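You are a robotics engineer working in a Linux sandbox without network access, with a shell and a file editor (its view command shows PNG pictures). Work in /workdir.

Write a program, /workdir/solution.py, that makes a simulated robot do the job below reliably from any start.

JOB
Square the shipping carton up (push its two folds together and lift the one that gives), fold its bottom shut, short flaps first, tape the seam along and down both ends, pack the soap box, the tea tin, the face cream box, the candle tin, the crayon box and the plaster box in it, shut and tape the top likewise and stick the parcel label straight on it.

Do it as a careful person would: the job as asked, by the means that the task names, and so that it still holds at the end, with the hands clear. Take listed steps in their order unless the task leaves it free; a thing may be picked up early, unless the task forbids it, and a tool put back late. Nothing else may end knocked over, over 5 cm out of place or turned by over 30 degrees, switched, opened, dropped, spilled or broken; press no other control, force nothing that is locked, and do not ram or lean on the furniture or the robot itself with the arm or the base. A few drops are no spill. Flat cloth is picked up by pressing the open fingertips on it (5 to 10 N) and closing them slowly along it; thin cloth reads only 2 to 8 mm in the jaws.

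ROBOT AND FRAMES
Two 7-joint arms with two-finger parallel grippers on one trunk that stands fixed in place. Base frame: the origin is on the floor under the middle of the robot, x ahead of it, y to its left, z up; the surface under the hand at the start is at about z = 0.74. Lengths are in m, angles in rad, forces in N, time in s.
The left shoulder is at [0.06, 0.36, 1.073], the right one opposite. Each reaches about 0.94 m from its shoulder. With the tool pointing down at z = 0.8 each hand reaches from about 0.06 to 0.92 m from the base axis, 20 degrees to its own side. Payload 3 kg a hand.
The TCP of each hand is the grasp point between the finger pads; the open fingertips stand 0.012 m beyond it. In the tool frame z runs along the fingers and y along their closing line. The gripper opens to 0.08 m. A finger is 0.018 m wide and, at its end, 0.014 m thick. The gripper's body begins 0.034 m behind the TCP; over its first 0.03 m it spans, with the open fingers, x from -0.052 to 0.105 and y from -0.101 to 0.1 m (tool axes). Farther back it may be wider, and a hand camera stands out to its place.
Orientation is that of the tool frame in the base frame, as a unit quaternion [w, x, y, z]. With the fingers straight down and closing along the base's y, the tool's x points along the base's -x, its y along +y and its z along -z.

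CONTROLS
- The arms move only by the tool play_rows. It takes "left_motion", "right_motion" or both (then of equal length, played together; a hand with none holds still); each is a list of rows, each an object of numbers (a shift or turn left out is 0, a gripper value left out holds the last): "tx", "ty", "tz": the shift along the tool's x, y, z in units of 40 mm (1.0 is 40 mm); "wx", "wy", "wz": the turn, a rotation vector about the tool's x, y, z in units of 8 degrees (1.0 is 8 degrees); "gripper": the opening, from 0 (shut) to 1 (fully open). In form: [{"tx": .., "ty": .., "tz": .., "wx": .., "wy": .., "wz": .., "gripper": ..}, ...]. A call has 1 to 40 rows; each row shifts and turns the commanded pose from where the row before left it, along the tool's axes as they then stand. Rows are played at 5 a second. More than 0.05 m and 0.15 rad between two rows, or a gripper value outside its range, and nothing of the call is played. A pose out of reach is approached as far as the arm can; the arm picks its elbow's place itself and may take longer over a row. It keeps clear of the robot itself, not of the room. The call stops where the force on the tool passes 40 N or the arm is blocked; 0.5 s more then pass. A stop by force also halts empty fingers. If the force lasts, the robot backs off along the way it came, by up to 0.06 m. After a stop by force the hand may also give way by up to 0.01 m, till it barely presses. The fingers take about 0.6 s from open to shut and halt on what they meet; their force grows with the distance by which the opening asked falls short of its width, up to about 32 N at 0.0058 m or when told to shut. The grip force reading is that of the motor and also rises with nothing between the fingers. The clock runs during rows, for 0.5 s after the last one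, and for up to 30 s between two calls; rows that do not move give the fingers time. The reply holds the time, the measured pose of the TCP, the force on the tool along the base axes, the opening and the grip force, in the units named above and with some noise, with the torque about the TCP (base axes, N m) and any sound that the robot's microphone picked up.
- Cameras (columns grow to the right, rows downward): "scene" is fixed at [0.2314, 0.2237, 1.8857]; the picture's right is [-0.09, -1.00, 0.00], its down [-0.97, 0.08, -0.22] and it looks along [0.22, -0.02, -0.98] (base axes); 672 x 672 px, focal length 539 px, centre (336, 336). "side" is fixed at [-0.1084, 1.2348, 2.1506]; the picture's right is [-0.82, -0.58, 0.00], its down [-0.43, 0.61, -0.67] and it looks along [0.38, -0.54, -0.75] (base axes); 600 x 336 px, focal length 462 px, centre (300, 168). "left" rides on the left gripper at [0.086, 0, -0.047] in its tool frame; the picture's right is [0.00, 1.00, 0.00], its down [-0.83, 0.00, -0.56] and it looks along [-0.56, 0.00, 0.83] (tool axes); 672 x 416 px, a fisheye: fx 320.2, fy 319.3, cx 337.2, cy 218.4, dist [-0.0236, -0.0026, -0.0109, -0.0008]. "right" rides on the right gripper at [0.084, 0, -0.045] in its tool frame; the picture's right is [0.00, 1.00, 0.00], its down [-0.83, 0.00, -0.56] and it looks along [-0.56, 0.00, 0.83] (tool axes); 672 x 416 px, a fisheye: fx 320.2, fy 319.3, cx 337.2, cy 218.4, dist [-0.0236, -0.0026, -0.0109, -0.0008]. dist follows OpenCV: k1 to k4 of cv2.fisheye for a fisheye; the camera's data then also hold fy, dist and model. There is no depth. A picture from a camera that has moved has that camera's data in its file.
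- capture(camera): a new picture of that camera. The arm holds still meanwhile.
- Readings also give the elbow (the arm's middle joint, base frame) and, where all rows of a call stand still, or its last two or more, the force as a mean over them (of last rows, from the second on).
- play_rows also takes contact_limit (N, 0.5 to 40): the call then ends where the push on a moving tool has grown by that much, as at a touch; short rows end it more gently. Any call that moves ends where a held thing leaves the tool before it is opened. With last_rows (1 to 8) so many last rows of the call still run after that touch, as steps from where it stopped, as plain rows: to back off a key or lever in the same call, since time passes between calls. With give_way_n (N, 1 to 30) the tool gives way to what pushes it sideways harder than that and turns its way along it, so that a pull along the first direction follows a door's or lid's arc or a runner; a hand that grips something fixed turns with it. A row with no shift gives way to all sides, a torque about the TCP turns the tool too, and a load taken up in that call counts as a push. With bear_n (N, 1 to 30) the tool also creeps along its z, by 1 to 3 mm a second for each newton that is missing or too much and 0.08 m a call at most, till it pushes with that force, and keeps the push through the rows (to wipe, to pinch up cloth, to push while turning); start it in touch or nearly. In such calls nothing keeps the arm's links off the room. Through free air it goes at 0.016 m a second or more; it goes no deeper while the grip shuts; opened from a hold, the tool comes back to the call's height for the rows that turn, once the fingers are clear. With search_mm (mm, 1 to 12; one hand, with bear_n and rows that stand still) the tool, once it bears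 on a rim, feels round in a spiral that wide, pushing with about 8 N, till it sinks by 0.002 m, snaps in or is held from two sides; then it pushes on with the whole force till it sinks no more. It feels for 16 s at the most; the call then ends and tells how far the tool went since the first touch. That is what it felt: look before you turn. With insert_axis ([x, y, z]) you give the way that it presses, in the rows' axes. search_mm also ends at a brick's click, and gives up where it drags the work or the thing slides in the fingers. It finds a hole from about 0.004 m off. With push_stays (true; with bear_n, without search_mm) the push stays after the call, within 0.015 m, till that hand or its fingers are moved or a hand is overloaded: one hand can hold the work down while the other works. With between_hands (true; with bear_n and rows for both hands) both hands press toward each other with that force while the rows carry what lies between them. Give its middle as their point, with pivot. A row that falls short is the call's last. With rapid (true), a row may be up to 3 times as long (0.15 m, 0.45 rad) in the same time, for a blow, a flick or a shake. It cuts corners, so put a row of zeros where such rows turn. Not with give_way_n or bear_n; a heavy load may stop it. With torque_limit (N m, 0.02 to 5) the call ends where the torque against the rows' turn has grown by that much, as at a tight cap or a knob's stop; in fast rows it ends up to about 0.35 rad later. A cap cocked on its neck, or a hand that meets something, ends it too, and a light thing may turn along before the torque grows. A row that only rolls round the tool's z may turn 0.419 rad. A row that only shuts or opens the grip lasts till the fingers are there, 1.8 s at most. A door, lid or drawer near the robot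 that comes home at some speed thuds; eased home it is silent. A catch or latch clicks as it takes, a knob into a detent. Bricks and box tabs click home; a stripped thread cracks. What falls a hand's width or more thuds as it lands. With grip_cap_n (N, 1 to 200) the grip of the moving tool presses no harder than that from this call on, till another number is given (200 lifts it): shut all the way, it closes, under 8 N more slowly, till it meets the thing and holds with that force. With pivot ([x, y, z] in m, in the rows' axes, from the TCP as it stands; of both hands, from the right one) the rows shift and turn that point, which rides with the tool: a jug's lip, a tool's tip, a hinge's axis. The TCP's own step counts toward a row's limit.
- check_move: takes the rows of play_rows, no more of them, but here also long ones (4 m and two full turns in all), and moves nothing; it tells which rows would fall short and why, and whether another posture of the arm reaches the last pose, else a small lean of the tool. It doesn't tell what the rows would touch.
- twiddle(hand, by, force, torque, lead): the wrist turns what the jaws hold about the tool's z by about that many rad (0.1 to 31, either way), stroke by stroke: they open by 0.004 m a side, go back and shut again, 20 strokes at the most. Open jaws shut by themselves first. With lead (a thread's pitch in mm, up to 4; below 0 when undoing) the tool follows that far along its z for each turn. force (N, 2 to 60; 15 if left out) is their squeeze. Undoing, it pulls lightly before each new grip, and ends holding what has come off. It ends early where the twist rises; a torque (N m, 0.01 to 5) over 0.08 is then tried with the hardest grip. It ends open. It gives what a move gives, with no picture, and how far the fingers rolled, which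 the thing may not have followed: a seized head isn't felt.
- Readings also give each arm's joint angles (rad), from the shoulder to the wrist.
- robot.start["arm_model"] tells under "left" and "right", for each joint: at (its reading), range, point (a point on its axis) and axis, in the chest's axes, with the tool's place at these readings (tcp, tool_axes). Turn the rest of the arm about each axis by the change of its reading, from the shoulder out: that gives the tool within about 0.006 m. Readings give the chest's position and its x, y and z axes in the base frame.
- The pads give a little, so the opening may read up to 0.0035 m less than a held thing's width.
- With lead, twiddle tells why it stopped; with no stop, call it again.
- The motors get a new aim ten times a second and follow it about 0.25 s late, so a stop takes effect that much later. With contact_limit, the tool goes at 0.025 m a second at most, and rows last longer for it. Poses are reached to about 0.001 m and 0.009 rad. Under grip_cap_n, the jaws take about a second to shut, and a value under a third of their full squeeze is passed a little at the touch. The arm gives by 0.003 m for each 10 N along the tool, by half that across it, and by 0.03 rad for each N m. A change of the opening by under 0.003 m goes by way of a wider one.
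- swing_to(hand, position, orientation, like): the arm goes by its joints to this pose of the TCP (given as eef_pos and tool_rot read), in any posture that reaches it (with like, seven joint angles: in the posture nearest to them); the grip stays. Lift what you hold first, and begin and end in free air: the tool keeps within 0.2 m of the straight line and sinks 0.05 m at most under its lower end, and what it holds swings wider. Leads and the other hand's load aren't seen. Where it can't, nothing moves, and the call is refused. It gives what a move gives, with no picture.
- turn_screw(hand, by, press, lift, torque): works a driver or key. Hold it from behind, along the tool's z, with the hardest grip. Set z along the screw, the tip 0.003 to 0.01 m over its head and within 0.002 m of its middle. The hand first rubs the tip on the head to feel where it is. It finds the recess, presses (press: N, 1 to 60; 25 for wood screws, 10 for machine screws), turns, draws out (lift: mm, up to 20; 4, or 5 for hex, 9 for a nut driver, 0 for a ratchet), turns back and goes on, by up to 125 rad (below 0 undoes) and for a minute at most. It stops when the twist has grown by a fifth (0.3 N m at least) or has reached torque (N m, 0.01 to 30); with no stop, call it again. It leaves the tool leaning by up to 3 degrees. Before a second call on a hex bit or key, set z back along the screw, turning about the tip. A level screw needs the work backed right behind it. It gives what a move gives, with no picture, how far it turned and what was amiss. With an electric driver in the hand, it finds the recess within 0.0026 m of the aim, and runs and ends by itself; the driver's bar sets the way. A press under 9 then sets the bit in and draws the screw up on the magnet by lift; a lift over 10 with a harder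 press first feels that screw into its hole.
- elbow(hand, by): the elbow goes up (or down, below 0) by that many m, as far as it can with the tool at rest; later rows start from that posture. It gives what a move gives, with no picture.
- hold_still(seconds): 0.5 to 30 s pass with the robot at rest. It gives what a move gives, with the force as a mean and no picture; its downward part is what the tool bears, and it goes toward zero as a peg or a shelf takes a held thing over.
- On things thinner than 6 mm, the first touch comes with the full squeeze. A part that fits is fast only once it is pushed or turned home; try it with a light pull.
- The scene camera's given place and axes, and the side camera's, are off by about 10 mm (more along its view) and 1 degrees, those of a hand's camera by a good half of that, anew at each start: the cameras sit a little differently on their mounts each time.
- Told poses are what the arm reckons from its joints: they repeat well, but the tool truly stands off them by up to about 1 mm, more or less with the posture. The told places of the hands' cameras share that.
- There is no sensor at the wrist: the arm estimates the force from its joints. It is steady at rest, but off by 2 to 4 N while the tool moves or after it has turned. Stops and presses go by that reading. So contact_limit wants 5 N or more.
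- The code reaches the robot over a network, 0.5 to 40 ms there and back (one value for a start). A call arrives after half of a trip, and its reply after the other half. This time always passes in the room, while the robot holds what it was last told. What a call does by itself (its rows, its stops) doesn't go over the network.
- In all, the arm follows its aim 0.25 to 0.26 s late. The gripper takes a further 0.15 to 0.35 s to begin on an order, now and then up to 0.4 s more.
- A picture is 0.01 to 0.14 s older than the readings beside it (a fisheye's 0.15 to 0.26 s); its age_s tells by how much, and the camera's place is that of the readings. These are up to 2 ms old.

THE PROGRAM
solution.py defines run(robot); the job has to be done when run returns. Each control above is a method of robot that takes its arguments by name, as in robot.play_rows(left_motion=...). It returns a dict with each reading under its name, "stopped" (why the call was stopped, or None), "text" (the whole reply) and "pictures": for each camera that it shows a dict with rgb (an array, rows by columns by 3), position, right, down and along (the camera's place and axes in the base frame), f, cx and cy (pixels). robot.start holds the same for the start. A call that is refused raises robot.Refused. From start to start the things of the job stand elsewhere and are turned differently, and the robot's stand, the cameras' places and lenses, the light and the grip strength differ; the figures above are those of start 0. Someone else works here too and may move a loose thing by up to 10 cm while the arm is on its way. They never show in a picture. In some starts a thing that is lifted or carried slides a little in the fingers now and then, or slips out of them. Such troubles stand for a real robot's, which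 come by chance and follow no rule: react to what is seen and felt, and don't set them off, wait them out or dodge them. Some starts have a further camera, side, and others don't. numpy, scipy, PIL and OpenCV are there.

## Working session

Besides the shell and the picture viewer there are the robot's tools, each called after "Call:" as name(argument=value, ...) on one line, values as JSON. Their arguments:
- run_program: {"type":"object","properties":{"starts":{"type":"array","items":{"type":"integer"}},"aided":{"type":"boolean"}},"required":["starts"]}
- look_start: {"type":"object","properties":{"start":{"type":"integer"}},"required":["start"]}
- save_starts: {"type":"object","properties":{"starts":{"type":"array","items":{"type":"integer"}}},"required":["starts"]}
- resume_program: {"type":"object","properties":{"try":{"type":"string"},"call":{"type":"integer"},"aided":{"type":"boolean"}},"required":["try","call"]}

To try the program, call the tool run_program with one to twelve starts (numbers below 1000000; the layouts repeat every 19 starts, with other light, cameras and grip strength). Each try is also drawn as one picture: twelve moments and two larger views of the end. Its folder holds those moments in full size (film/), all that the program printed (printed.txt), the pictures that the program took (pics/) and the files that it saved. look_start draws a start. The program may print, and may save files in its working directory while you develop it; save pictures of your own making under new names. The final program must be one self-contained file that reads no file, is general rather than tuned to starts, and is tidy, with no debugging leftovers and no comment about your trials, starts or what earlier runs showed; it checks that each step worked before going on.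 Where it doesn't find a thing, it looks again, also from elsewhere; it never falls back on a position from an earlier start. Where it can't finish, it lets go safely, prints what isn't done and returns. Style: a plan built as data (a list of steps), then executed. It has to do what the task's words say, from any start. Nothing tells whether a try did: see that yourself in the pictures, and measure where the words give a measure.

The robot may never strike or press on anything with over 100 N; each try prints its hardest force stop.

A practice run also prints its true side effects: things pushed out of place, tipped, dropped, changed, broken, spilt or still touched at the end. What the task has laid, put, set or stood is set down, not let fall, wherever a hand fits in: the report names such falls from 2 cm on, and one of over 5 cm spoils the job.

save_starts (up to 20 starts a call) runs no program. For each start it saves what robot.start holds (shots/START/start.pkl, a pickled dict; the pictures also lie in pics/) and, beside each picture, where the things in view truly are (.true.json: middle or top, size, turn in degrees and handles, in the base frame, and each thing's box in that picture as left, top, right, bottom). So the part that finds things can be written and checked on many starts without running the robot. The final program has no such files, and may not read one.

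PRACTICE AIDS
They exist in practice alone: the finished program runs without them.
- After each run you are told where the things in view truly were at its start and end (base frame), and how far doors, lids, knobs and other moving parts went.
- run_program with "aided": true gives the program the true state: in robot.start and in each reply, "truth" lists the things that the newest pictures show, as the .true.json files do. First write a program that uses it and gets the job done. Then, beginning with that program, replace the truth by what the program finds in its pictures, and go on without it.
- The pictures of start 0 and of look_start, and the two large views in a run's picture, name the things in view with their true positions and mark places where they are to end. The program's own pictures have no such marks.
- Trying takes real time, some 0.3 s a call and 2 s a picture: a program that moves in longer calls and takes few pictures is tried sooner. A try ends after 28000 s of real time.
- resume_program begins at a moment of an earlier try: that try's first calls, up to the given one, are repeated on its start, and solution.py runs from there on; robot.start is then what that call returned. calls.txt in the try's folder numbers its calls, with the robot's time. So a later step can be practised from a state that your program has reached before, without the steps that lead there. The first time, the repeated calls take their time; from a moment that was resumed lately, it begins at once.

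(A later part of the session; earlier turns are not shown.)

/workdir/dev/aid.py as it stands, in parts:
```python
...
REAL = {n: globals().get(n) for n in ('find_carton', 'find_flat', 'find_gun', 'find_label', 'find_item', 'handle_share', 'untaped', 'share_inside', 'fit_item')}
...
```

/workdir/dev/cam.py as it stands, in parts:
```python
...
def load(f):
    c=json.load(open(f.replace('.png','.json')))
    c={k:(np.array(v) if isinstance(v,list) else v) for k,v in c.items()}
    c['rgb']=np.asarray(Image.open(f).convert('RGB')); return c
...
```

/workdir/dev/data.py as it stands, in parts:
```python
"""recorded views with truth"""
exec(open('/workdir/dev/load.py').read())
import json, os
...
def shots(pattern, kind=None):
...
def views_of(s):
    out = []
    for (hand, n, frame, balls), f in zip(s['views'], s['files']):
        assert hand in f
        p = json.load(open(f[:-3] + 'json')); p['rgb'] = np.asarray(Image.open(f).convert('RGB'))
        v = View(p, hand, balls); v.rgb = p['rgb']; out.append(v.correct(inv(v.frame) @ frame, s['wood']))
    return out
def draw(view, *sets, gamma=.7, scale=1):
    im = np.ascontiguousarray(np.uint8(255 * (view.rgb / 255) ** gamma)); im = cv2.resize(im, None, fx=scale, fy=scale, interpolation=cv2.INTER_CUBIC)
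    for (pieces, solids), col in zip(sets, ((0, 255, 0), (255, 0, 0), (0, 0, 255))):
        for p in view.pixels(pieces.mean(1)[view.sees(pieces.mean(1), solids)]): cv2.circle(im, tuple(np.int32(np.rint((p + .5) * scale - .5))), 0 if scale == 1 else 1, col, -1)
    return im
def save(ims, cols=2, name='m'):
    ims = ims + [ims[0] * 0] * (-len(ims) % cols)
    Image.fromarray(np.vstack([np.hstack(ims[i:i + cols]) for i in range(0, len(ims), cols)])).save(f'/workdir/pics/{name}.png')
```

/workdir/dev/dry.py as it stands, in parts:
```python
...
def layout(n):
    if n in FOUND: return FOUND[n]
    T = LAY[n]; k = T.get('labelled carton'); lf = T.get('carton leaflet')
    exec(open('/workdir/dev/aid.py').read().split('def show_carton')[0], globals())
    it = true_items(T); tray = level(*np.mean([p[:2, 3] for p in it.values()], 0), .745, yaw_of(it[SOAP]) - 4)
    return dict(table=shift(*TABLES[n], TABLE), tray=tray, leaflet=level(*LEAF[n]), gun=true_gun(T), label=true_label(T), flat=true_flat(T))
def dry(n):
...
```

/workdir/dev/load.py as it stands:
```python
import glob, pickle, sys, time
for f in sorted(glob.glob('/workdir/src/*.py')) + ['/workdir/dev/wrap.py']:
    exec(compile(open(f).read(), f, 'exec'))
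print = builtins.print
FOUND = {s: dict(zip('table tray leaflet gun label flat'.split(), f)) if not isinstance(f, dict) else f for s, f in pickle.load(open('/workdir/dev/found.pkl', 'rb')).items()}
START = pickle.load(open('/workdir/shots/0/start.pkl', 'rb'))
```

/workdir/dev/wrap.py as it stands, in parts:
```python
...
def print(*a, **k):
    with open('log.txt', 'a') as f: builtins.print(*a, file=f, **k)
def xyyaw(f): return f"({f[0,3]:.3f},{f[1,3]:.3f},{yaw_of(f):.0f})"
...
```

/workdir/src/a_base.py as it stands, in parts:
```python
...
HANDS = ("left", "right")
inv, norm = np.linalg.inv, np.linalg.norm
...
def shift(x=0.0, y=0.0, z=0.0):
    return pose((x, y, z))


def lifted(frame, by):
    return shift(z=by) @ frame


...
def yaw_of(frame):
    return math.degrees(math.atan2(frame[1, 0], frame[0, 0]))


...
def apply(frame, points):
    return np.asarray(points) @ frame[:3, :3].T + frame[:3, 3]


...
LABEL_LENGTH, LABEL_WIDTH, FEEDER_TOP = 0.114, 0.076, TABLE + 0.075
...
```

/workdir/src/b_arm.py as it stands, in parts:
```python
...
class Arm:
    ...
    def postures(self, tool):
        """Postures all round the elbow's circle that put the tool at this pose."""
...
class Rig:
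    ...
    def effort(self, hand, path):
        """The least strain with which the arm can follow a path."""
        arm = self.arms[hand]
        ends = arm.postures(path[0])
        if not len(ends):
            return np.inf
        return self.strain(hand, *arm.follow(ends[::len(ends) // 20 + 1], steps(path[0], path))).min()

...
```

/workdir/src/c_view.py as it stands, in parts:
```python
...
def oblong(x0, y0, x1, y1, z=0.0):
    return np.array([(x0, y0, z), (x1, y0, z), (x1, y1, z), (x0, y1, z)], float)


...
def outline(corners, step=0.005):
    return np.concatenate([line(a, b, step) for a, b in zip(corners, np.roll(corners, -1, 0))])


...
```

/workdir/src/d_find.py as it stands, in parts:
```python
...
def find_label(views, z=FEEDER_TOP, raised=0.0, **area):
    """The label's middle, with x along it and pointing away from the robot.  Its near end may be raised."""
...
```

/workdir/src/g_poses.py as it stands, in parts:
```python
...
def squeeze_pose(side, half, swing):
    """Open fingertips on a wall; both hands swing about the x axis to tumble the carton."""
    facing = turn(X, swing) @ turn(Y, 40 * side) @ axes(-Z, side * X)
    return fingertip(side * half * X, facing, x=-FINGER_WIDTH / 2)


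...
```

```bash
cd /workdir && dev/lg 069_start67 33 37 | cut -c1-170; dev/lg 069_start65 33 37 | cut -c1-170 | head -42;  dev/lg 069_start55 33 37 | cut -c1-170 | head -26
```

```text
--- 069_start67
== 33 take the label (call 507,cpu 105,11:32)
 #508 play12 t=820.8 L(.407,.246,1.054) F(0,1,-1) o80.1 R(.566,-.421,.967) F(-2,0,1) o29.7 | 
LABEL (.575,-.427,1) err [ 0. -1.] 0
WAY right .05 swings 1 [-1.2 .1 1.1 2.3 -.1 .8 .7] [ .5 0. -.6 2.6 2.6 .2 -1.1]
 #511 play1 t=822.8 R(.566,-.420,1.007) F(-1,0,0) o29.7 | 
 #512 swin t=826.8 R(.489,-.429,.923) F(-4,1,-0) o29.7 | 
 #513 play1 t=827.5 R(.489,-.429,.885) F(-6,1,2) o29.7 | 
 #514 play2 t=828.4 R(.488,-.429,.823) F(-4,2,2) o29.7 | 
 #515 play8 t=830.5 R(.532,-.428,.838) F(-9,-0,1) o29.9 | parcel=576,-426,822,-89,0 
 #516 play1 t=831.6 R(.535,-.428,.839) F(-3,-1,3) o.4 | parcel@r=1,29,37 
 #517 play13 t=834.7 R(.469,-.430,.964) F(-5,1,-1) o.4 | parcel@r=0,-7,51 
== 34 hold it straight over the carton (call 517,cpu 106,11:33)
WAY right .04 swings 1 [ .5 -.2 -.5 2.6 2.6 -.1 -1.2] [ 1. -.1 -.1 2.5 -1.2 .5 -2.9]
 #518 play1 t=835.7 R(.469,-.429,1.003) F(-5,-0,-1) o.4 | parcel@r=1,-9,50 
TROUBLE offer_label:2324>lower_label:2318
Trouble in the step 'hold it straight over the carton': it found no way there; nothing moved
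 #520 play1 t=837.3 L(.407,.246,1.070) F(3,1,-1) o80.1 | 
== 33 take the label (call 520,cpu 106,11:33)
== 34 hold it straight over the carton (call 520,cpu 106,11:33)
WAY right .04 swings 1 [ .5 -.3 -.6 2.6 2.5 -.2 -1.1] [ 1. -.1 -.1 2.5 -1.2 .5 -2.9]
 #521 play1 t=838.3 R(.469,-.430,1.044) F(-5,1,1) o.4 | 
TROUBLE offer_label:2324>lower_label:2318
Trouble in the step 'hold it straight over the carton': it found no way there; nothing moved
 #523 play1 t=839.0 L(.407,.246,1.070) F(3,0,-1) o80.1 | 
== 33 take the label (call 523,cpu 106,11:33)
== 34 hold it straight over the carton (call 523,cpu 106,11:33)
WAY right .05 swings 2 [ .7 -.4 -.6 2.5 2.4 -.4 -1. ] [ .8 -.1 .1 2.5 -1.2 .5 -2.9]
 #524 play1 t=840.3 R(.469,-.429,1.044) F(-4,2,0) o.4 | 
 #525 swin t=841.7 R(.548,-.389,1.107) F(-3,-0,2) o.4 | 
TROUBLE offer_label:2324>lower_label:2318
Trouble in the step 'hold it straight over the carton': it found no way there; nothing moved
 #527 play1 t=842.4 L(.407,.246,1.070) F(3,1,-1) o80.1 | 
== 33 take the label (call 527,cpu 107,11:33)
== 34 hold it straight over the carton (call 527,cpu 107,11:33)
WAY right .04 swings 2 [ .7 -.4 -.5 2.5 2. -.2 -1.3] [ .8 -.1 .1 2.5 -1.2 .5 -2.9]
 #528 play1 t=844.2 R(.548,-.389,1.107) F(-4,1,2) o.4 | 
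 #529 swin t=845.4 R(.589,-.309,1.157) F(-3,1,-0) o.4 | parcel@r=-1,-3,51 
 #530 swin t=847.5 R(.589,-.207,1.188) F(-2,1,5) o.4 | parcel@r=-0,3,51 
 #531 swin t=849.5 R(.505,-.046,1.162) F(1,1,6) o.4 | 
 #532 swin t=852.8 R(.394,.041,.990) F(-1,-1,1) o.2 | parcel@r=0,-6,51 
 #533 play1 t=853.5 R(.394,.041,.990) F(-0,-1,0) o.2 | 
 #534 play8 t=855.6 R(.394,.041,.875) F(2,2,3) o.2 | parcel@r=-1,27,40 
 #535 play4 t=856.9 L(.448,.100,1.039) F(1,1,-1) o80.1 | 
LABEL (.433,.045,10) err [-7. 0.] 3
TROUBLE offer_label:2329
Trouble in the step 'hold it straight over the carton': the label lies askew
 #539 play2 t=858.9 L(.448,.100,1.070) F(1,3,-2) o80.1 | 
== 33 take the label (call 539,cpu 108,11:34)
== 34 hold it straight over the carton (call 539,cpu 108,11:34)
WAY right .35 swings 0
 #540 play3 t=863.5 R(.400,.044,.989) F(0,1,0) o.2 | C=413,178,792,6,90 soapb=510,59,761,95,0 candle=420,127,760,-15,0 plaste=427,52,756,95,0 parcel@r=-1,-4,52 
 #541 play8 t=865.6 R(.400,.045,.876) F(2,2,3) o.2 | parcel@r=-1,27,40 
 #542 play1 t=866.3 L(.448,.100,1.039) F(1,1,-2) o80.1 | 
LABEL (.438,.049,10) err [-8. 2.] 7
TROUBLE offer_label:2329
Trouble in the step 'hold it straight over the carton': the label lies askew
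 #546 play2 t=868.3 L(.448,.100,1.070) F(2,2,-1) o80.1 | 
== 33 take the label (call 546,cpu 111,11:35)
== 34 hold it straight over the carton (call 546,cpu 111,11:35)
WAY right .35 swings 0
 #547 play3 t=873.5 R(.402,.045,.989) F(0,1,1) o.2 | C=404,177,792,5,90 soapb=499,55,761,94,0 candle=410,125,760,-16,0 plaste=415,51,756,94,0 parcel@r=-1,-6,51 
 #548 play8 t=875.6 R(.402,.046,.876) F(4,1,8) o.2 | parcel@r=-1,27,39 
 #549 play1 t=876.3 L(.448,.100,1.039) F(1,3,0) o80.1 | 
LABEL (.441,.048,-4) err [-8. 4.] -3
TROUBLE offer_label:2329
Trouble in the step 'hold it straight over the carton': the label lies askew
--- 069_start65
== 33 take the label (call 427,cpu 97,11:30)
 #428 play12 t=743.1 L(.407,.301,1.052) F(-1,0,-2) o79.6 R(.579,-.372,.969) F(-1,0,-2) o29.8 | 
LABEL (.588,-.380,5) err [-1. -2.] 0
WAY right .06 swings 1 [ .3 .1 -.3 2.3 0. .8 .7] [ .9 .1 -.9 2.6 2.6 .2 -1.1]
 #431 play1 t=745.3 R(.579,-.371,1.008) F(-2,-1,-1) o29.8 | 
 #432 swin t=749.6 R(.502,-.387,.924) F(-0,-2,-4) o29.8 | 
 #433 play1 t=750.5 R(.502,-.386,.884) F(-2,-1,-4) o29.8 | 
 #434 play2 t=751.5 R(.502,-.387,.823) F(-2,-2,-3) o29.8 | 
 #435 play8 t=753.6 R(.546,-.383,.839) F(-5,-2,-3) o30.1 | parcel=590,-378,822,-85,0 
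 #436 play1 t=754.8 R(.547,-.383,.840) F(0,1,-1) o.4 | parcel@r=1,28,19 
 #437 play13 t=757.9 R(.482,-.388,.964) F(0,-2,-3) o.4 | parcel@r=1,-6,52 
== 34 hold it straight over the carton (call 437,cpu 98,11:31)
WAY right .04 swings 1 [ .6 -.2 -.6 2.5 2.8 -.1 -1.4] [ 1.3 0. -.4 2.3 -1.1 .5 -2.9]
 #438 play1 t=758.8 R(.483,-.388,1.004) F(-1,-2,-4) o.4 | parcel@r=1,-3,53 
TROUBLE offer_label:2324>lower_label:2318
Trouble in the step 'hold it straight over the carton': it found no way there; nothing moved
 #440 play1 t=759.7 L(.407,.301,1.068) F(-2,1,-2) o79.6 | parcel@r=1,-6,52 
== 33 take the label (call 440,cpu 98,11:31)
== 34 hold it straight over the carton (call 440,cpu 98,11:31)
WAY right .05 swings 2 [ .5 -.3 -.5 2.5 2.8 -.2 -1.3] [ 1.2 0. -.2 2.3 -1.1 .5 -2.9]
 #441 play1 t=761.4 R(.482,-.388,1.004) F(-0,-1,-4) o.4 | 
 #442 swin t=763.0 R(.552,-.348,1.053) F(-1,-0,-3) o.4 | 
 #443 swin t=765.0 R(.591,-.248,1.107) F(-1,-0,-2) o.4 | parcel@r=0,-1,53 
 #444 swin t=767.9 R(.515,-.032,1.134) F(-1,3,0) o.4 | parcel@r=-0,6,53 
 #445 swin t=771.5 R(.392,.094,.989) F(-2,4,3) o.4 | parcel@r=0,-7,53 
 #446 play1 t=772.2 R(.392,.094,.990) F(-2,4,2) o.4 | 
 #447 play8 t=774.4 R(.392,.094,.876) F(-0,4,2) o.4 | parcel@r=1,27,41 
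 #448 play4 t=776.5 L(.444,.155,1.039) F(-1,2,-1) o79.6 | 
LABEL (.432,.103,10) err [-7. 1.] 1
== 35 lay it on the carton (call 450,cpu 99,11:31)
 #451 play10 t=780.2 L(.477,.107,.922) F(-1,2,-1) o19.9 | 
 #452 play4 t=781.6 L(.476,.107,.866) F(-2,1,-2) o19.9 | 
 #453 play2 t=782.5 L(.476,.107,.860) F(0,-0,2) o19.9 | 
 #454 play1 t=783.3 L(.476,.107,.860) F(0,-0,3) o19.9 | 
 #455 play1 t=784.7 R(.392,.094,.876) F(-2,4,2) o6.7 | parcel=438,101,860,-81,2 
 #456 play10 t=787.2 R(.342,.025,.939) F(-1,2,2) o6.7 | parcel=431,100,847,-81,0 
== 36 press the label down (call 456,cpu 99,11:32)
WAY right .06 swings 2 [ 1.1 -.1 -.2 2.6 -1.4 .5 -2.6] [ .7 -.6 .1 2.6 .2 .7 -.3]
 #457 play2 t=790.2 R(.342,.025,.999) F(-1,4,2) o6.7 | 
 #458 swin t=792.3 R(.231,.045,.950) F(-1,2,2) o6.7 | 
 #459 swin t=795.1 R(.330,-.031,1.157) F(-1,4,-2) o6.7 | 
--- 069_start55
== 33 take the label (call 415,cpu 82,11:29)
 #416 play12 t=695.2 L(.482,.163,1.054) F(0,-2,2) o80.1 R(.660,-.422,.968) F(2,1,-3) o29.9 | 
LABEL (.674,-.431,5) err [-1. 1.] 0
 #419 play13 t=699.5 R(.586,-.437,.885) F(2,0,-1) o29.9 | 
 #420 play2 t=700.5 R(.586,-.437,.824) F(4,-2,-1) o29.9 | 
 #421 play8 t=702.6 R(.629,-.434,.839) F(-1,0,-2) o30.1 | parcel=676,-432,821,-85,0 
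 #422 play1 t=703.9 R(.630,-.433,.839) F(3,-1,-2) o4.2 | parcel@r=-2,32,46 
 #423 play13 t=707.0 R(.566,-.440,.965) F(3,-1,-1) o4.4 | 
== 34 hold it straight over the carton (call 423,cpu 83,11:29)
WAY right .07 swings 1 [-.2 0. .2 2.5 1.8 .1 -.3] [-.4 .1 1.1 2.3 -1.3 .7 -2.9]
 #424 play1 t=707.9 R(.565,-.439,1.005) F(1,-1,-1) o4.4 | 
 #425 swin t=712.5 R(.544,-.081,1.019) F(-1,-1,0) o.0 | parcel@r=-3,4,65 STOP stopped (right hand): the held thing left the tool; the commanded pose is now the measured o
 #426 play1 t=713.2 L(.484,.164,1.054) F(-1,0,1) o80.1 | parcel@r=-3,-4,64 
TROUBLE offer_label:2324>lower_label:2318
Trouble in the step 'hold it straight over the carton': stopped (right hand): the held thing left the tool; the commanded pose is now the measured one
 #428 play1 t=714.0 L(.484,.164,1.069) F(-1,-0,-1) o80.1 | 
== 33 take the label (call 428,cpu 83,11:30)
 #429 play1 t=715.1 R(.543,-.079,1.018) F(-0,-0,1) o29.9 | parcel=552,-129,977,-169,59 
 #430 play30 t=721.9 L(.484,.163,1.054) F(-1,-0,2) o80.1 R(.665,-.421,.965) F(0,0,-3) o29.9 | parcel=681,-409,899,-45,89 
LABEL False truth (.680,-.408,45)
WAY right .24 swings 0
 #433 play11 t=727.5 R(.587,-.515,1.137) F(1,-0,-1) o29.9 | parcel=579,-496,1071,45,90 
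LABEL False truth (.579,-.496,-45)
WAY right 1.30 swings 0
TROUBLE take_label:2303>locate:1565
```

```bash
cd /workdir && sed -n 110,124p src/d_find.py; ls runs/069_start67/pics | sort -n | tail -7; ls runs/069_start55/pics | sort -n | tail -22 | head -6; cat dev/mont.py | head -20; grep -n "def true_label" -A4 dev/aid.py; grep -n "def find_label" -A8 dev/aid.py
```

```text
def find_label(views, z=FEEDER_TOP, raised=0.0, **area):
    """The label's middle, with x along it and pointing away from the robot.  Its near end may be raised."""
    a, b = LABEL_LENGTH / 2, LABEL_WIDTH / 2
    paper, surroundings = oblong(-a, -b, a, b), oblong(-a - 0.014, -b - 0.014, a + 0.014, b + 0.014)
    feeder = [("dark", 0.5, oblong(-0.03, y, 0.08, y + 0.016)) for y in (-0.058, 0.042) if z == FEEDER_TOP]
    colour, least = ("white", 1.2) if feeder else ("grey", 0.35)
    frame, score = TopView(views, z, **area).find_patches(
        [(colour, 2, paper), (colour, -1.7, surroundings), *feeder], range(-90, 90, 6))
    edges = outline(paper, 0.003)
    edges[..., 2] = np.interp(edges[..., 0], (-a, -0.03, 0.03), (2 * raised, raised, 0))
    frame, quality = fit_frame(views, frame, edges, reach=0.008 + raised / 2)
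    return frame if score > least and quality > 0.3 else None

602_left.png
603_scene.json
603_scene.png
609_left.json
609_left.png
610_scene.json
610_scene.png
495_right.json
495_right.png
496_scene.json
496_scene.png
500_right.json
500_right.png
#!/usr/bin/env python3
"""mont.py out cols scale gamma files..."""
import sys, numpy as np
from PIL import Image, ImageDraw
out,cols,sc,gam=sys.argv[1],int(sys.argv[2]),float(sys.argv[3]),float(sys.argv[4])
ims=[]
for f in sys.argv[5:]:
    crop=None
    if ':' in f: f,c=f.split(':'); crop=tuple(map(int,c.split(',')))
    im=Image.open(f).convert('RGB')
    if crop: im=im.crop(crop)
    im=im.resize((int(im.width*sc),int(im.height*sc)),Image.LANCZOS)
    im=Image.fromarray((255*(np.asarray(im)/255.)**gam).astype('uint8'))
    ImageDraw.Draw(im).text((3,3),f.split('/')[-1],fill=(255,255,0)); ims.append(im)
w=max(i.width for i in ims);h=max(i.height for i in ims)
W=Image.new('RGB',(w*min(cols,len(ims)),h*((len(ims)+cols-1)//cols)))
for i,im in enumerate(ims): W.paste(im,(w*(i%cols),h*(i//cols)))
W.save('/workdir/pics/'+out+'.png')
34:def true_label(T):
35-    e = T['parcel label']; return level(*e['centre'], wrap(e['yaw'] + 90, 180))
36-def true_items(T):
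37-    return {i: level(*T[i.name]['centre'][:2], T[i.name]['foot_top_z'][0], T[i.name]['yaw']) for i in ITEMS if i.name in T}
38-def show_carton(c): return f"{xyyaw(c.frame if abs(c.frame[2, 0]) < .7 else c.frame @ turn(Z, -90))} sk {c.skew:.0f} {np.int32(np.round(c.upper))}"
64:def find_label(views, z=FEEDER_TOP, raised=0.0, **k):
65-    r = compare('label', true_label, views, z=z, raised=raised, **k)
66-    return JOB.label_place() if raised and globals().get('BLIND_LABEL') else r
67-def find_item(items, views, **k):
68-    seen = REAL['find_item'](items, views, **k); record('item', views, k, items[0]); e = SPY.truth.get(items[0].name)
69-    print('ITEM', items[0].name[:4], seen is not None and xyyaw(seen.place), *([seen.size] if seen and len(items) > 1 else []), *([] if e is None else ['truth', e['centre']] if seen is None else ['err', ((seen.place[:3, 3] + seen.size[2] / 2 * Z - e['centre']) * 1000).round(), round(wrap(yaw_of(seen.place) - e['yaw'], 90)) * (seen.shape != 'tin')])); return seen
70-def untaped(views, c):
71-    r = REAL['untaped'](views, c); record('tape', views, c); e = LENGTH / 2 + CARD
72-    f = lambda L: ''.join(str(int(np.clip(10 * tape_contrast(views, c, *s), 0, 9))) for s in L)
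```

```bash
cd /workdir && cat > /tmp/l.py <<'E'
exec(open('/workdir/dev/data.py').read())
ims = []
for s in list(shots('069_start6[57]', 'label')):
    print(s['name'], [a if not hasattr(a, 'shape') else xy for a in s['args'] for xy in [None if not hasattr(a, 'shape') else (a[:3, 3].round(3), round(yaw_of(a), 1))]])
    if s['step'] != 34: continue
    v = views_of(s); k = [a for a in s['args'] if isinstance(a, dict)][0]
    f = REAL['find_label'](v, **k) if 'REAL' in globals() and 'find_label' in REAL else find_label(v, **k)
    a, b = LABEL_LENGTH / 2, LABEL_WIDTH / 2; raised = k['raised']
    edges = outline(oblong(-a, -b, a, b), 0.003); edges[..., 2] = np.interp(edges[..., 0], (-a, -0.03, 0.03), (2 * raised, raised, 0))
    ims.append(draw(v[0], (edges, []), scale=3)[150:750, 700:1400])
save(ims)
E
python3 /tmp/l.py | cut -c1-200
```

```text
069_65:2 step 0 [{'z': 0.815, 'raised': 0.0, 'low': array([ 0.318, -0.546]), 'high': array([1.108, 0.674])}]
069_65:57 step 33 [{'z': 0.815, 'raised': 0.0, 'low': array([ 0.3883, -0.5799]), 'high': array([ 0.7883, -0.1799])}]
069_65:58 step 34 [{'z': np.float64(0.8472500000000001), 'raised': 0.016, 'low': array([ 0.2977, -0.0392]), 'high': array([0.5777, 0.2408])}]
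069_65:60 step 37 [{'z': np.float64(0.8472500000000001), 'raised': 0.0, 'low': array([ 0.3258, -0.0319]), 'high': array([0.6058, 0.2481])}]
069_67:2 step 0 [{'z': 0.815, 'raised': 0.0, 'low': array([ 0.322, -0.594]), 'high': array([1.112, 0.626])}]
069_67:62 step 33 [{'z': 0.815, 'raised': 0.0, 'low': array([ 0.3748, -0.6284]), 'high': array([ 0.7748, -0.2284])}]
069_67:63 step 34 [{'z': np.float64(0.8472500000000001), 'raised': 0.016, 'low': array([ 0.2996, -0.0935]), 'high': array([0.5796, 0.1865])}]
069_67:64 step 34 [{'z': np.float64(0.8472500000000001), 'raised': 0.016, 'low': array([ 0.2996, -0.0935]), 'high': array([0.5796, 0.1865])}]
069_67:65 step 34 [{'z': np.float64(0.8472500000000001), 'raised': 0.016, 'low': array([ 0.2996, -0.0935]), 'high': array([0.5796, 0.1865])}]
```

View /workdir/pics/m.png

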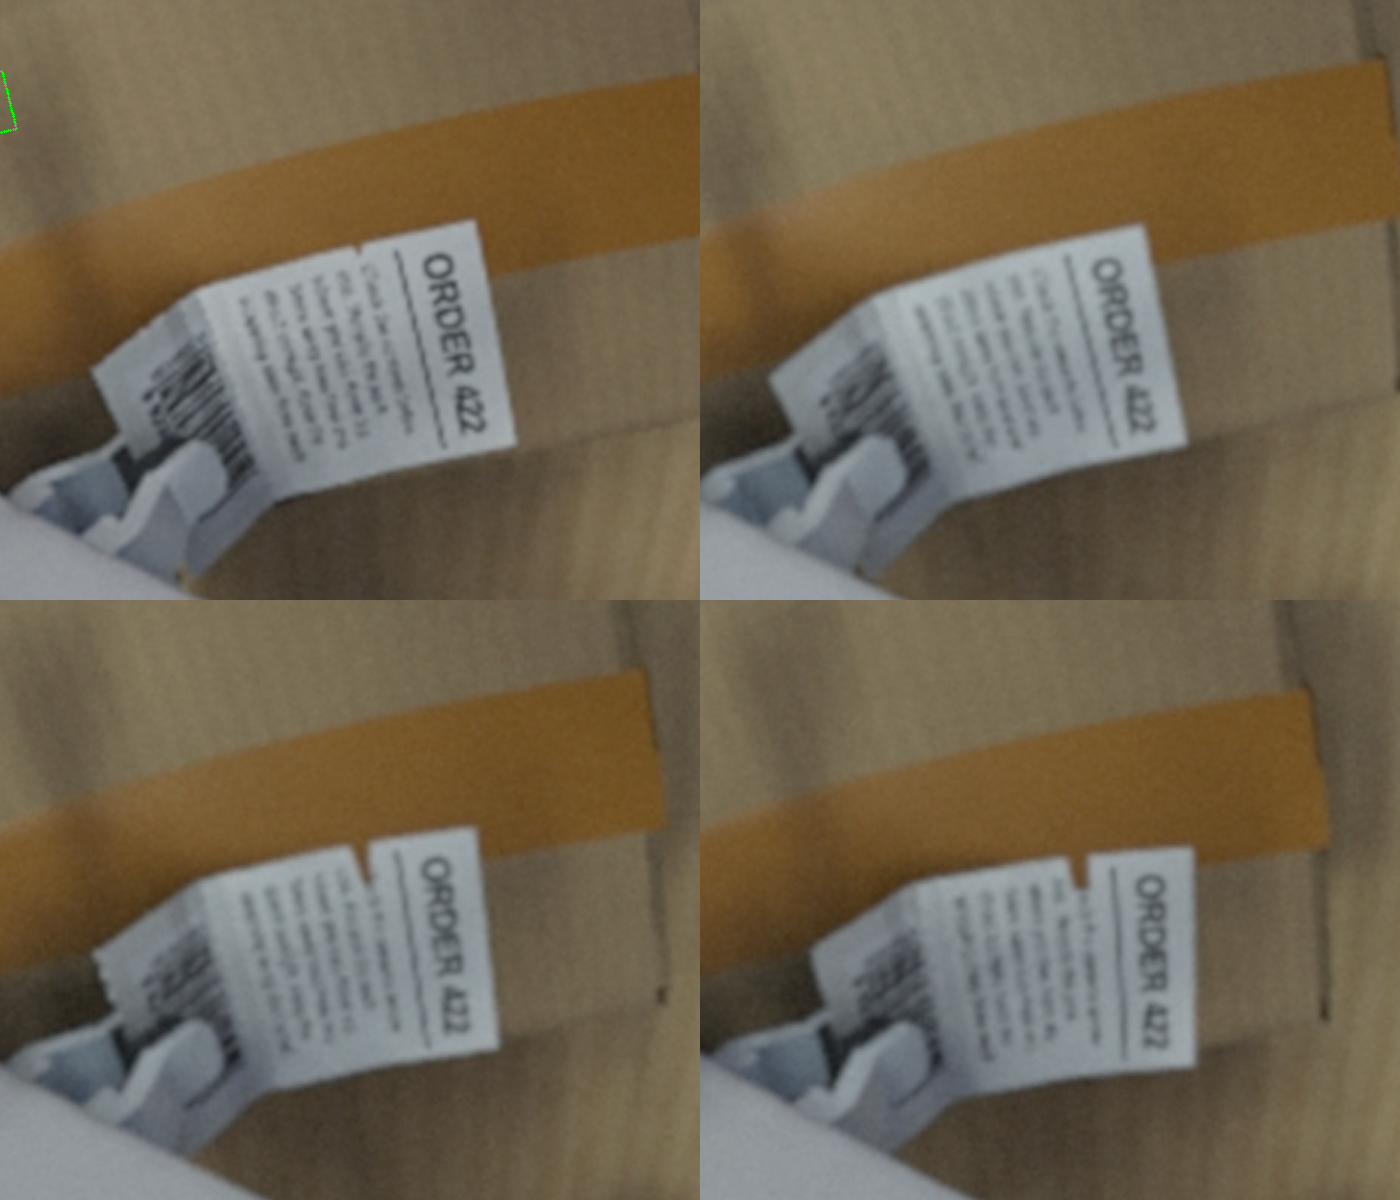

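```bash
cd /workdir && cat dev/load.py; cat dev/fake.py; dev/lg 069_start56 1 3 | head -40 | cut -c1-150;  dev/lg 069_start66 2 2 | cut -c1-170 | head -32; grep -n "def fit_frame" -A14 src/c_view.py
```

```text
import glob, pickle, sys, time
for f in sorted(glob.glob('/workdir/src/*.py')) + ['/workdir/dev/wrap.py']:
    exec(compile(open(f).read(), f, 'exec'))
print = builtins.print
FOUND = {s: dict(zip('table tray leaflet gun label flat'.split(), f)) if not isinstance(f, dict) else f for s, f in pickle.load(open('/workdir/dev/found.pkl', 'rb')).items()}
START = pickle.load(open('/workdir/shots/0/start.pkl', 'rb'))
"""kinematic stand-in for the robot"""
import sys; sys.path.insert(0, '/workdir/dev')
import kin, numpy as np, pickle
from scipy.spatial.transform import Rotation as Rot
class Fake:
    class Refused(Exception): pass
    def __init__(s, n, watch=None):
        s.start = pickle.load(open(f'/workdir/shots/{n}/start.pkl', 'rb')); s.t = 0; s.watch = watch; s.swings = 0; s.calls = 0
        s.start['truth'] = list(pickle.load(open('/workdir/dev/layouts.pkl', 'rb'))[n].values())
        s.q = {h: np.array(s.start[h + '_joint angles']) for h in ('left', 'right')}; s.op = {h: .08 for h in s.q}; s.aim = {}
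        for h in s.q:
            w, x, y, z = s.start[h + '_tool_rot']; s.aim[h] = kin.pose(s.start[h + '_eef_pos'], Rot.from_quat([x, y, z, w]).as_matrix())
            s.q[h] = kin.ik(h, s.q[h], s.aim[h])[0]
    def reply(s):
        r = dict(t=s.t, stopped=None, text='heard: rip, snap'); s.calls += 1
        for h, q in s.q.items():
            T = kin.frames(h, q)[7]; x, y, z, w = Rot.from_matrix(T[:3, :3]).as_quat()
            r.update({h + '_eef_pos': T[:3, 3].tolist(), h + '_tool_rot': [w, x, y, z], h + '_force': [0, 0, 0], h + '_torque': [0, 0, 0], h + '_opening': s.op[h], h + '_joint angles': q.tolist()})
        return r
    def play_rows(s, left_motion=None, right_motion=None, **kw):
        M = {h: m for h, m in (('left', left_motion), ('right', right_motion)) if m is not None}
        assert len({len(m) for m in M.values()}) == 1 and all(1 <= len(m) <= 40 for m in M.values())
        for k in range(len(list(M.values())[0])):
            e = {}
            for h, m in M.items():
                v = np.array([m[k].get(n, 0) for n in 'tx ty tz wx wy wz'.split()]); p, w = v[:3] * .04, np.radians(v[3:] * 8)
                assert kw.get('rapid') or np.linalg.norm(p) <= .05 and np.linalg.norm(w) <= .15, (p, w)
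                s.aim[h] = s.aim[h] @ kin.pose(p, Rot.from_rotvec(w).as_matrix())
                if 'gripper' in m[k]: assert 0 <= m[k]['gripper'] <= 1; s.op[h] = m[k]['gripper'] * .08
                s.q[h], e[h] = kin.ik(h, s.q[h], s.aim[h])
            s.t += .2
            if s.watch: s.watch(s, e)
        s.t += .55
        return s.reply()
    def hold_still(s, seconds): s.t += seconds; return s.reply()
    def capture(s, camera): return dict(pictures={camera: s.start['pictures'].get(camera)})
    def swing_to(s, hand, position, orientation, like=None):
        w, x, y, z = orientation; s.aim[hand] = kin.pose(position, Rot.from_quat([x, y, z, w]).as_matrix())
        q = kin.ik(hand, like, s.aim[hand])[0]; s.swings += 1
        for s.q[hand] in np.linspace(s.q[hand], q, 15):
            if s.watch: s.watch(s, {hand: 0})
        s.t += 4
        return s.reply()
--- 069_start56
== 1 make room round the flat carton (call 20,cpu 16,11:09)
WAY right .07 swings 1 [ .5 -.3 -.2 2.3 .1 1.3 -.3] [ .3 1. .9 1.2 -.7 1. -.4]
 #21 play9 t=36.8 L(.329,.267,.969) F(-1,1,-2) o3.1 | 
 #22 play1 t=38.1 R(.450,-.200,1.140) F(0,-1,3) o3.5 | 
 #23 swin t=40.6 R(.528,.046,1.050) F(1,-2,-0) o3.5 | 
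 #24 swin t=42.6 R(.522,.175,1.009) F(-0,-3,0) o3.5 | 
TROUBLE lay_out:1704>reach:505
Trouble in the step 'make room round the flat carton': it found no way there; nothing moved
 #26 play1 t=43.7 L(.329,.267,.969) F(-1,2,-2) o13.3 | 
 #27 play1 t=44.8 R(.522,.175,1.010) F(-1,-2,1) o13.7 | 
 #28 play7 t=46.7 L(.329,.267,1.069) F(1,2,-3) o13.3 R(.521,.175,1.071) F(0,-2,-0) o13.7 | 
== 1 make room round the flat carton (call 28,cpu 17,11:09)
WAY right .04 swings 1 [ .4 .6 .7 1.4 -.4 1.3 -.4] [ .3 1. 1. 1.2 -.8 1.1 -.4]
 #29 play1 t=48.9 R(.521,.175,1.110) F(-2,-1,-0) o3.1 | 
 #30 swin t=49.9 R(.527,.225,1.047) F(-0,-2,1) o3.1 | 
 #31 swin t=50.8 R(.529,.247,1.024) F(-0,-3,2) o3.1 | 
TROUBLE lay_out:1704>reach:505
Trouble in the step 'make room round the flat carton': it found no way there; nothing moved
 #33 play1 t=51.9 L(.329,.267,1.070) F(0,1,-3) o23.0 M-.0 | 
 #34 play1 t=52.9 R(.530,.246,1.024) F(0,-3,2) o13.3 | 
 #35 play3 t=54.0 L(.329,.267,1.070) F(0,1,-3) o23.0 M-.0 R(.529,.246,1.070) F(-0,-2,1) o13.3 | 
== 1 make room round the flat carton (call 35,cpu 18,11:09)
 #36 play3 t=56.1 L(.330,.268,.968) F(1,6,-3) o4.3 R(.533,.265,.966) F(-1,-7,3) o4.7 | 
FLAT (.374,.273,-3) err [-3. 2.] 0
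WAY right .19 swings 0
WAY left .19 swings 0
 #40 play4 t=65.7 L(.331,.272,.780) F(-1,5,-4) o4.3 R(.535,.267,.778) F(2,-6,4) o4.7 | 
 #41 play4 t=67.0 L(.331,.273,.767) F(-2,4,9) o3.5 R(.536,.268,.767) F(-2,-10,11) o4.7 | 
 #42 play22 t=71.9 L(.400,.293,.766) F(-3,-3,9) o3.5 R(.468,.110,.768) F(4,7,13) o4.3 | C=420,263,742,-64,0 
 #43 play2 t=73.0 L(.400,.293,.824) F(0,1,-2) o4.3 R(.466,.106,.823) F(2,-2,2) o4.7 | 
 #44 play9 t=75.3 L(.387,.361,.973) F(-1,1,-2) o30.0 R(.453,.033,.987) F(1,-0,2) o79.6 | 
FLAT (.422,.266,-65) err [2. 3.] 0
== 2 square the carton up (call 47,cpu 28,11:10)
WAY right .40 swings 0
WAY left .04 swings 1 [-.3 -.6 .3 2.9 .4 .8 -1.6] [-.4 .4 -.1 2.6 -2.3 -.3 .8]
 #48 play5 t=84.4 R(.533,.028,.797) F(-0,-1,1) o79.6 | 
 #49 play1 t=85.1 L(.387,.361,1.013) F(-1,1,-3) o30.0 | 
 #50 swin t=89.7 L(.362,.394,.823) F(-1,0,-2) o30.0 | 
 #51 play1 t=90.4 L(.362,.393,.783) F(-1,1,-1) o30.0 | 
--- 069_start66
== 2 square the carton up (call 32,cpu 21,11:09)
WAY right .40 swings 0
WAY left .04 swings 1 [-.4 -.3 .4 2.7 .4 .8 -1.8] [-.9 .4 .6 2.7 -.2 .2 -1.5]
 #33 play5 t=53.6 R(.490,-.018,.797) F(1,-1,-0) o80.1 | 
 #34 play1 t=54.4 L(.453,.344,1.013) F(1,0,-4) o30.3 | 
 #35 swin t=56.1 L(.449,.384,.823) F(1,2,-2) o30.3 | 
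 #36 play1 t=56.9 L(.450,.384,.783) F(1,1,-2) o30.3 | 
 #37 play2 t=57.9 L(.450,.384,.765) F(2,2,-3) o30.3 R(.490,-.019,.773) F(2,0,1) o80.1 | 
 #38 play15 t=61.5 L(.451,.371,.755) F(-3,13,-0) o30.3 R(.489,-.010,.766) F(2,-13,-1) o80.1 | C=465,241,742,-84,0 
 #39 play18 t=65.5 R(.486,.032,.873) F(-1,-13,7) o80.1 | lw=41 
 #41 play8 t=69.2 R(.489,-.017,.790) F(-1,0,0) o80.1 | lw=10 C=464,235,742,-84,0 
 #42 play18 t=73.2 R(.475,.140,.917) F(0,-4,-2) o80.1 | lw=107 C=470,178,744,-84,0 
 #43 play3 t=74.5 L(.445,.422,.853) F(-0,-1,1) o30.3 | lw=102 C=468,196,742,-84,0 
 #44 play3 t=75.8 L(.513,.450,.964) F(-1,-1,0) o30.3 | 
 #45 play9 t=78.3 R(.464,.242,.873) F(-1,-0,-1) o80.1 | lw=135 C=467,219,742,-84,0 STOP stopped in row 9 (right hand): the force on the tool passed its limit at 40 N
TROUBLE square:1750>go:480
Trouble in the step 'square the carton up': stopped in row 9 (right hand): the force on the tool passed its limit at 40 N
 #47 play1 t=79.4 L(.513,.450,.964) F(-1,-1,0) o40.5 | 
 #48 play13 t=82.5 L(.512,.450,1.070) F(0,-0,-0) o40.5 R(.464,.241,1.069) F(-1,-1,-1) o80.1 | lw=75 C=466,233,742,-84,0 
 #49 play7 t=84.4 L(.411,.349,1.068) F(0,-1,1) o40.5 R(.368,.055,1.066) F(-1,1,-3) o80.1 | 
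CARTON (.416,.206,-84) sk 13 [0 0 0 0] moved [15. 0.] err [-2. -0.] 0 -1 0
== 2 square the carton up (call 52,cpu 29,11:11)
WAY left .03 swings 1 [-1. -.9 .7 2.6 .9 1.4 -2.1] [-.1 -.2 -0. 2.7 .3 .6 -1.8]
WAY right .40 swings 0
WAY left .04 swings 1 [-1. -.9 .7 2.6 .9 1.4 -2.1] [-1. -.3 .9 2.7 .7 .7 -2.1]
 #53 play7 t=95.1 R(.479,.096,.947) F(-1,-0,-0) o80.1 | 
 #54 play1 t=96.3 L(.411,.349,1.107) F(-1,-0,2) o30.3 | 
 #55 swin t=97.8 L(.449,.385,.963) F(-1,0,1) o30.3 | 
 #56 play1 t=98.7 L(.449,.385,.923) F(-1,0,-1) o30.3 | 
 #57 play10 t=101.2 L(.449,.384,.764) F(-0,-1,1) o30.3 R(.479,.096,.922) F(1,1,-2) o80.1 | 
 #58 play15 t=104.7 L(.451,.367,.754) F(-1,6,3) o30.3 R(.480,.095,.918) F(0,-4,4) o80.1 | lw=77 C=468,217,742,-84,0 
153:def fit_frame(views, frame, pieces, solids=(), reach=0.012, angle=5):
154-    """fit for a rigid thing that may have slid and turned on the table."""
155-    def model(x, y, yaw):
156-        placed = level(x, y, frame[2, 3], yaw)
157-        return apply(placed, pieces), [Box(placed @ s.frame, -s.half, s.half) for s in solids]
158-
159-    (x, y, yaw), quality = fit(views, model, (*frame[:2, 3], yaw_of(frame)), (reach, reach, angle))
160-    return level(x, y, frame[2, 3], yaw), quality
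161-
162-
163-class TopView:
164-    """The pictures laid onto a level plane."""
165-
166-    def __init__(self, views, z, low=(0.1, -0.75), high=(1.1, 0.85), cell=0.004):
167-        self.views, self.z, self.cell = views, z, cell
```

```bash
cd /workdir && cat > /tmp/s.py <<'E'
import sys; A = sys.argv[1:]; sys.argv = ['x']; __name__ = 'x'
import os; os.environ['L'] = '1'
exec(open('/workdir/dev/dry.py').read())
import io, contextlib
for n in map(int, A):
    with contextlib.redirect_stdout(io.StringIO()) as o: job = dry(n)
    f0 = layout(n)['flat']; f = job.flat
    st = f @ shift(-.015, 0, .088); out = []
    for h, side in zip(HANDS, (-1, 1)):
        P = [lifted(st, .04) @ squeeze_pose(side, .1235 + .04, 30), st @ squeeze_pose(side, .1235, 30)]
        a = job.rig.arms[h]; out += [h[0], round(norm(apply(P[0], (0, 0, -.207)) - a.shoulder), 3), round(job.rig.effort(h, P), 2), len(a.postures(P[0]))]
    print(n, 'edge', job.table[0, 3].round(2), xyyaw(f0), '->', xyyaw(f), *out, [l[:100] for l in o.getvalue().splitlines()[:-1]], flush=True)
E
export OMP_NUM_THREADS=1; (python3 /tmp/s.py 0 1 2 3 4 5 6 7 8 9 > /tmp/o1 2>&1 &); python3 /tmp/s.py 10 11 12 13 14 15 16 17 18 > /tmp/o2; sleep 12; cat /tmp/o1 /tmp/o2; grep -h -A2 "^== 3 " runs/06[3-9]*/log.txt | grep "WAY left" | awk '{print $3, $5}' | tr '\n' ';'
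```

```text
0 edge 0.25 (0.478,0.234,-110) -> (0.457,0.248,-95) l 0.414 0.0 138 r 0.437 0.0 227 ["0 1 make room round the flat carton t=17 swings=1 cpu=1.1 {'r rack': (-0.018, 3, 221)}  (0.457,0.248"]
1 edge 0.25 (0.386,0.181,-75) -> (0.488,0.211,-75) l 0.309 0.0 404 r 0.506 0.0 460 []
2 edge 0.4 (0.631,0.012,-85) -> (0.597,0.013,-95) l 0.49 0.0 290 r 0.444 0.0 398 []
3 edge 0.45 (0.597,0.061,-81) -> (0.567,0.061,-80) l 0.377 0.0 379 r 0.497 0.0 314 []
4 edge 0.45 (0.601,0.168,-97) -> (0.588,0.169,-90) l 0.471 0.0 206 r 0.508 0.0 404 []
Traceback (most recent call last):
  File "/tmp/s.py", line 6, in <module>
    with contextlib.redirect_stdout(io.StringIO()) as o: job = dry(n)
                                                               ~~~^^^
  File "<string>", line 13, in dry
  File "<string>", line 11, in layout
NameError: name 'TABLES' is not defined. Did you mean: 'TABLE'?
10 edge 0.35 (0.529,0.103,-68) -> (0.475,0.119,-85) l 0.322 0.0 518 r 0.406 0.0 323 []
0.09 1;0.24 0;0.24 0;0.21 0;0.24 0;0.24 0;0.24 0;0.08 1;0.07 1;0.07 1;0.07 1;0.07 1;0.07 1;17.22 1;17.23 1;17.23 1;17.26 1;17.23 1;17.23 1;0.15 0;Traceback (most recent call last):
  File "/tmp/s.py", line 6, in <module>
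    with contextlib.redirect_stdout(io.StringIO()) as o: job = dry(n)
                                                               ~~~^^^
  File "<string>", line 13, in dry
  File "<string>", line 11, in layout
NameError: name 'TABLES' is not defined. Did you mean: 'TABLE'?
```

```bash
cd /workdir && cat > /tmp/g.py <<'E'
exec(open('/workdir/dev/load.py').read())
print(sorted(FOUND), sorted(pickle.load(open('/workdir/dev/layouts.pkl', 'rb'))), sorted(int(d.split('/')[-1]) for d in glob.glob('/workdir/shots/*')))
F = {}
for d in sorted(glob.glob('/workdir/runs/0[56]*/states.pkl')):
    n = int(d.split('start')[1].split('/')[0]) % 19
    try: S = pickle.load(open(d, 'rb')); j = pickle.loads(S[1][2])['job']
    except Exception as e: continue
    F[n] = {k: j[k] for k in 'table tray leaflet gun label flat'.split()}
print(sorted(F)); pickle.dump({**FOUND, **F}, open('/workdir/dev/found.pkl', 'wb'))
for n in sorted(F): print(n, *[k[:3] + xyyaw(v).replace('0.', '.') for k, v in F[n].items()])
E
python3 /tmp/g.py; export OMP_NUM_THREADS=1; (python3 /tmp/s.py 5 6 7 8 9 11 12 > /tmp/o1 2>&1 &); python3 /tmp/s.py 13 14 15 16 17 18 > /tmp/o2; sleep 6; cat /tmp/o1 /tmp/o2
```

```text
[0, 1, 2, 3, 4, 6, 7, 8, 9, 10, 12, 17, 18] [0, 1, 2, 3, 4, 5, 6, 7, 8, 9, 10, 11, 12, 13, 14, 15, 16, 17, 18] [0, 1, 2, 3, 4, 5, 6, 7, 8, 9, 10, 11, 12, 13, 14, 15, 16, 17, 18]
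[0, 1, 2, 3, 4, 5, 6, 7, 8, 9, 10, 11, 12, 13, 14, 15, 16, 17, 18]
0 tab(.252,.702,0) tra(.648,.564,4) lea(.712,.078,-12) gun(.380,-.189,3) lab(.478,-.323,-16) fla(.477,.235,-110)
1 tab(.252,.706,0) tra(.510,.554,124) lea(.704,.218,2) gun(.371,-.194,6) lab(.494,-.324,-1) fla(.385,.182,-74)
2 tab(.400,.506,0) tra(.518,.339,96) lea(.864,-.006,10) gun(.523,-.370,-5) lab(.625,-.524,2) fla(.637,.015,-84)
3 tab(.448,.554,0) tra(.656,.387,56) lea(.924,-.094,16) gun(.585,-.333,11) lab(.692,-.483,10) fla(.600,.062,-82)
4 tab(.448,.606,0) tra(.779,.465,8) lea(.888,.086,8) gun(.566,-.275,-1) lab(.721,-.429,11) fla(.605,.170,-97)
5 tab(.400,.754,0) tra(.746,.590,132) lea(.860,.150,0) gun(.505,-.140,-0) lab(.632,-.278,-0) fla(.585,.264,-90)
6 tab(.300,.658,0) tra(.556,.500,36) lea(.760,.046,0) gun(.405,-.241,-0) lab(.533,-.379,0) fla(.485,.164,-90)
7 tab(.352,.654,0) tra(.602,.473,36) lea(.748,-.054,-2) gun(.450,-.220,1) lab(.611,-.375,-12) fla(.532,.159,-74)
8 tab(.348,.654,0) tra(.562,.452,12) lea(.764,.070,-4) gun(.453,-.237,2) lab(.588,-.380,4) fla(.513,.145,-85)
9 tab(.300,.654,0) tra(.699,.515,8) lea(.764,-.038,12) gun(.402,-.200,-8) lab(.527,-.365,-2) fla(.457,.242,-77)
10 tab(.352,.606,0) tra(.689,.403,16) lea(.816,-.078,16) gun(.473,-.291,2) lab(.575,-.428,2) fla(.529,.098,-68)
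11 tab(.352,.754,0) tra(.661,.609,64) lea(.844,.094,14) gun(.484,-.107,-2) lab(.598,-.269,-15) fla(.618,.272,-89)
12 tab(.400,.654,0) tra(.754,.441,168) lea(.856,.082,-16) gun(.490,-.206,-9) lab(.639,-.371,-11) fla(.574,.153,-93)
13 tab(.400,.706,0) tra(.823,.525,124) lea(.856,.098,0) gun(.502,-.190,-0) lab(.629,-.328,-0) fla(.577,.214,-90)
14 tab(.348,.754,0) tra(.530,.573,52) lea(.808,.150,0) gun(.453,-.141,-0) lab(.580,-.280,-0) fla(.533,.258,-90)
15 tab(.300,.606,0) tra(.610,.442,164) lea(.740,-.034,2) gun(.433,-.273,1) lab(.531,-.429,7) fla(.521,.146,-74)
16 tab(.252,.658,0) tra(.504,.459,168) lea(.652,.042,10) gun(.329,-.245,0) lab(.496,-.378,7) fla(.384,.136,-74)
17 tab(.448,.606,0) tra(.713,.464,32) lea(.876,.006,10) gun(.568,-.250,-3) lab(.672,-.430,6) fla(.578,.105,-69)
18 tab(.252,.658,0) tra(.563,.540,164) lea(.728,.118,6) gun(.351,-.177,3) lab(.474,-.378,4) fla(.372,.270,-3)
5 edge 0.4 (0.585,0.264,-90) -> (0.567,0.264,-95) l 0.517 0.0 132 r 0.527 0.0 369 ["5 1 make room round the flat carton t=21 swings=2 cpu=1.8 {'r rack': (-0.065, 3, 221)}  (0.567,0.264"]
6 edge 0.3 (0.485,0.164,-90) -> (0.450,0.164,-90) l 0.341 0.0 333 r 0.389 0.0 200 []
7 edge 0.35 (0.532,0.159,-74) -> (0.465,0.162,-85) l 0.325 0.0 373 r 0.418 0.0 290 []
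8 edge 0.35 (0.513,0.145,-85) -> (0.525,0.165,-95) l 0.44 0.0 190 r 0.435 0.0 208 []
9 edge 0.3 (0.457,0.242,-77) -> (0.463,0.244,-85) l 0.362 0.0 231 r 0.465 0.0 299 []
11 edge 0.35 (0.618,0.272,-89) -> (0.532,0.282,-90) l 0.468 0.0 139 r 0.526 0.0 373 ["11 1 make room round the flat carton t=22 swings=2 cpu=1.8 {'r rack': (-0.058, 3, 221)}  (0.532,0.28"]
12 edge 0.4 (0.574,0.153,-93) -> (0.557,0.193,-95) l 0.479 0.0 144 r 0.477 0.0 305 []
13 edge 0.4 (0.577,0.214,-90) -> (0.567,0.224,-95) l 0.5 0.0 141 r 0.502 0.0 337 []
14 edge 0.35 (0.533,0.258,-90) -> (0.563,0.246,-100) l 0.532 0.0 131 r 0.5 0.0 313 ["14 1 make room round the flat carton t=21 swings=2 cpu=1.8 {'r rack': (-0.062, 3, 221)}  (0.563,0.24"]
15 edge 0.3 (0.521,0.146,-74) -> (0.518,0.166,-75) l 0.319 0.0 454 r 0.511 0.0 347 []
16 edge 0.25 (0.384,0.136,-74) -> (0.448,0.156,-75) l 0.251 0.0 258 r 0.444 0.0 415 []
17 edge 0.45 (0.578,0.105,-69) -> (0.598,0.140,-90) l 0.474 0.0 237 r 0.505 0.0 419 []
18 edge 0.25 (0.372,0.270,-3) -> (0.421,0.265,-70) l 0.261 0.0 194 r 0.505 0.0 442 ["18 1 make room round the flat carton t=29 swings=3 cpu=9.9 {'arms': (-0.016, 'r4-4', 221)}  (0.421,0"]
```

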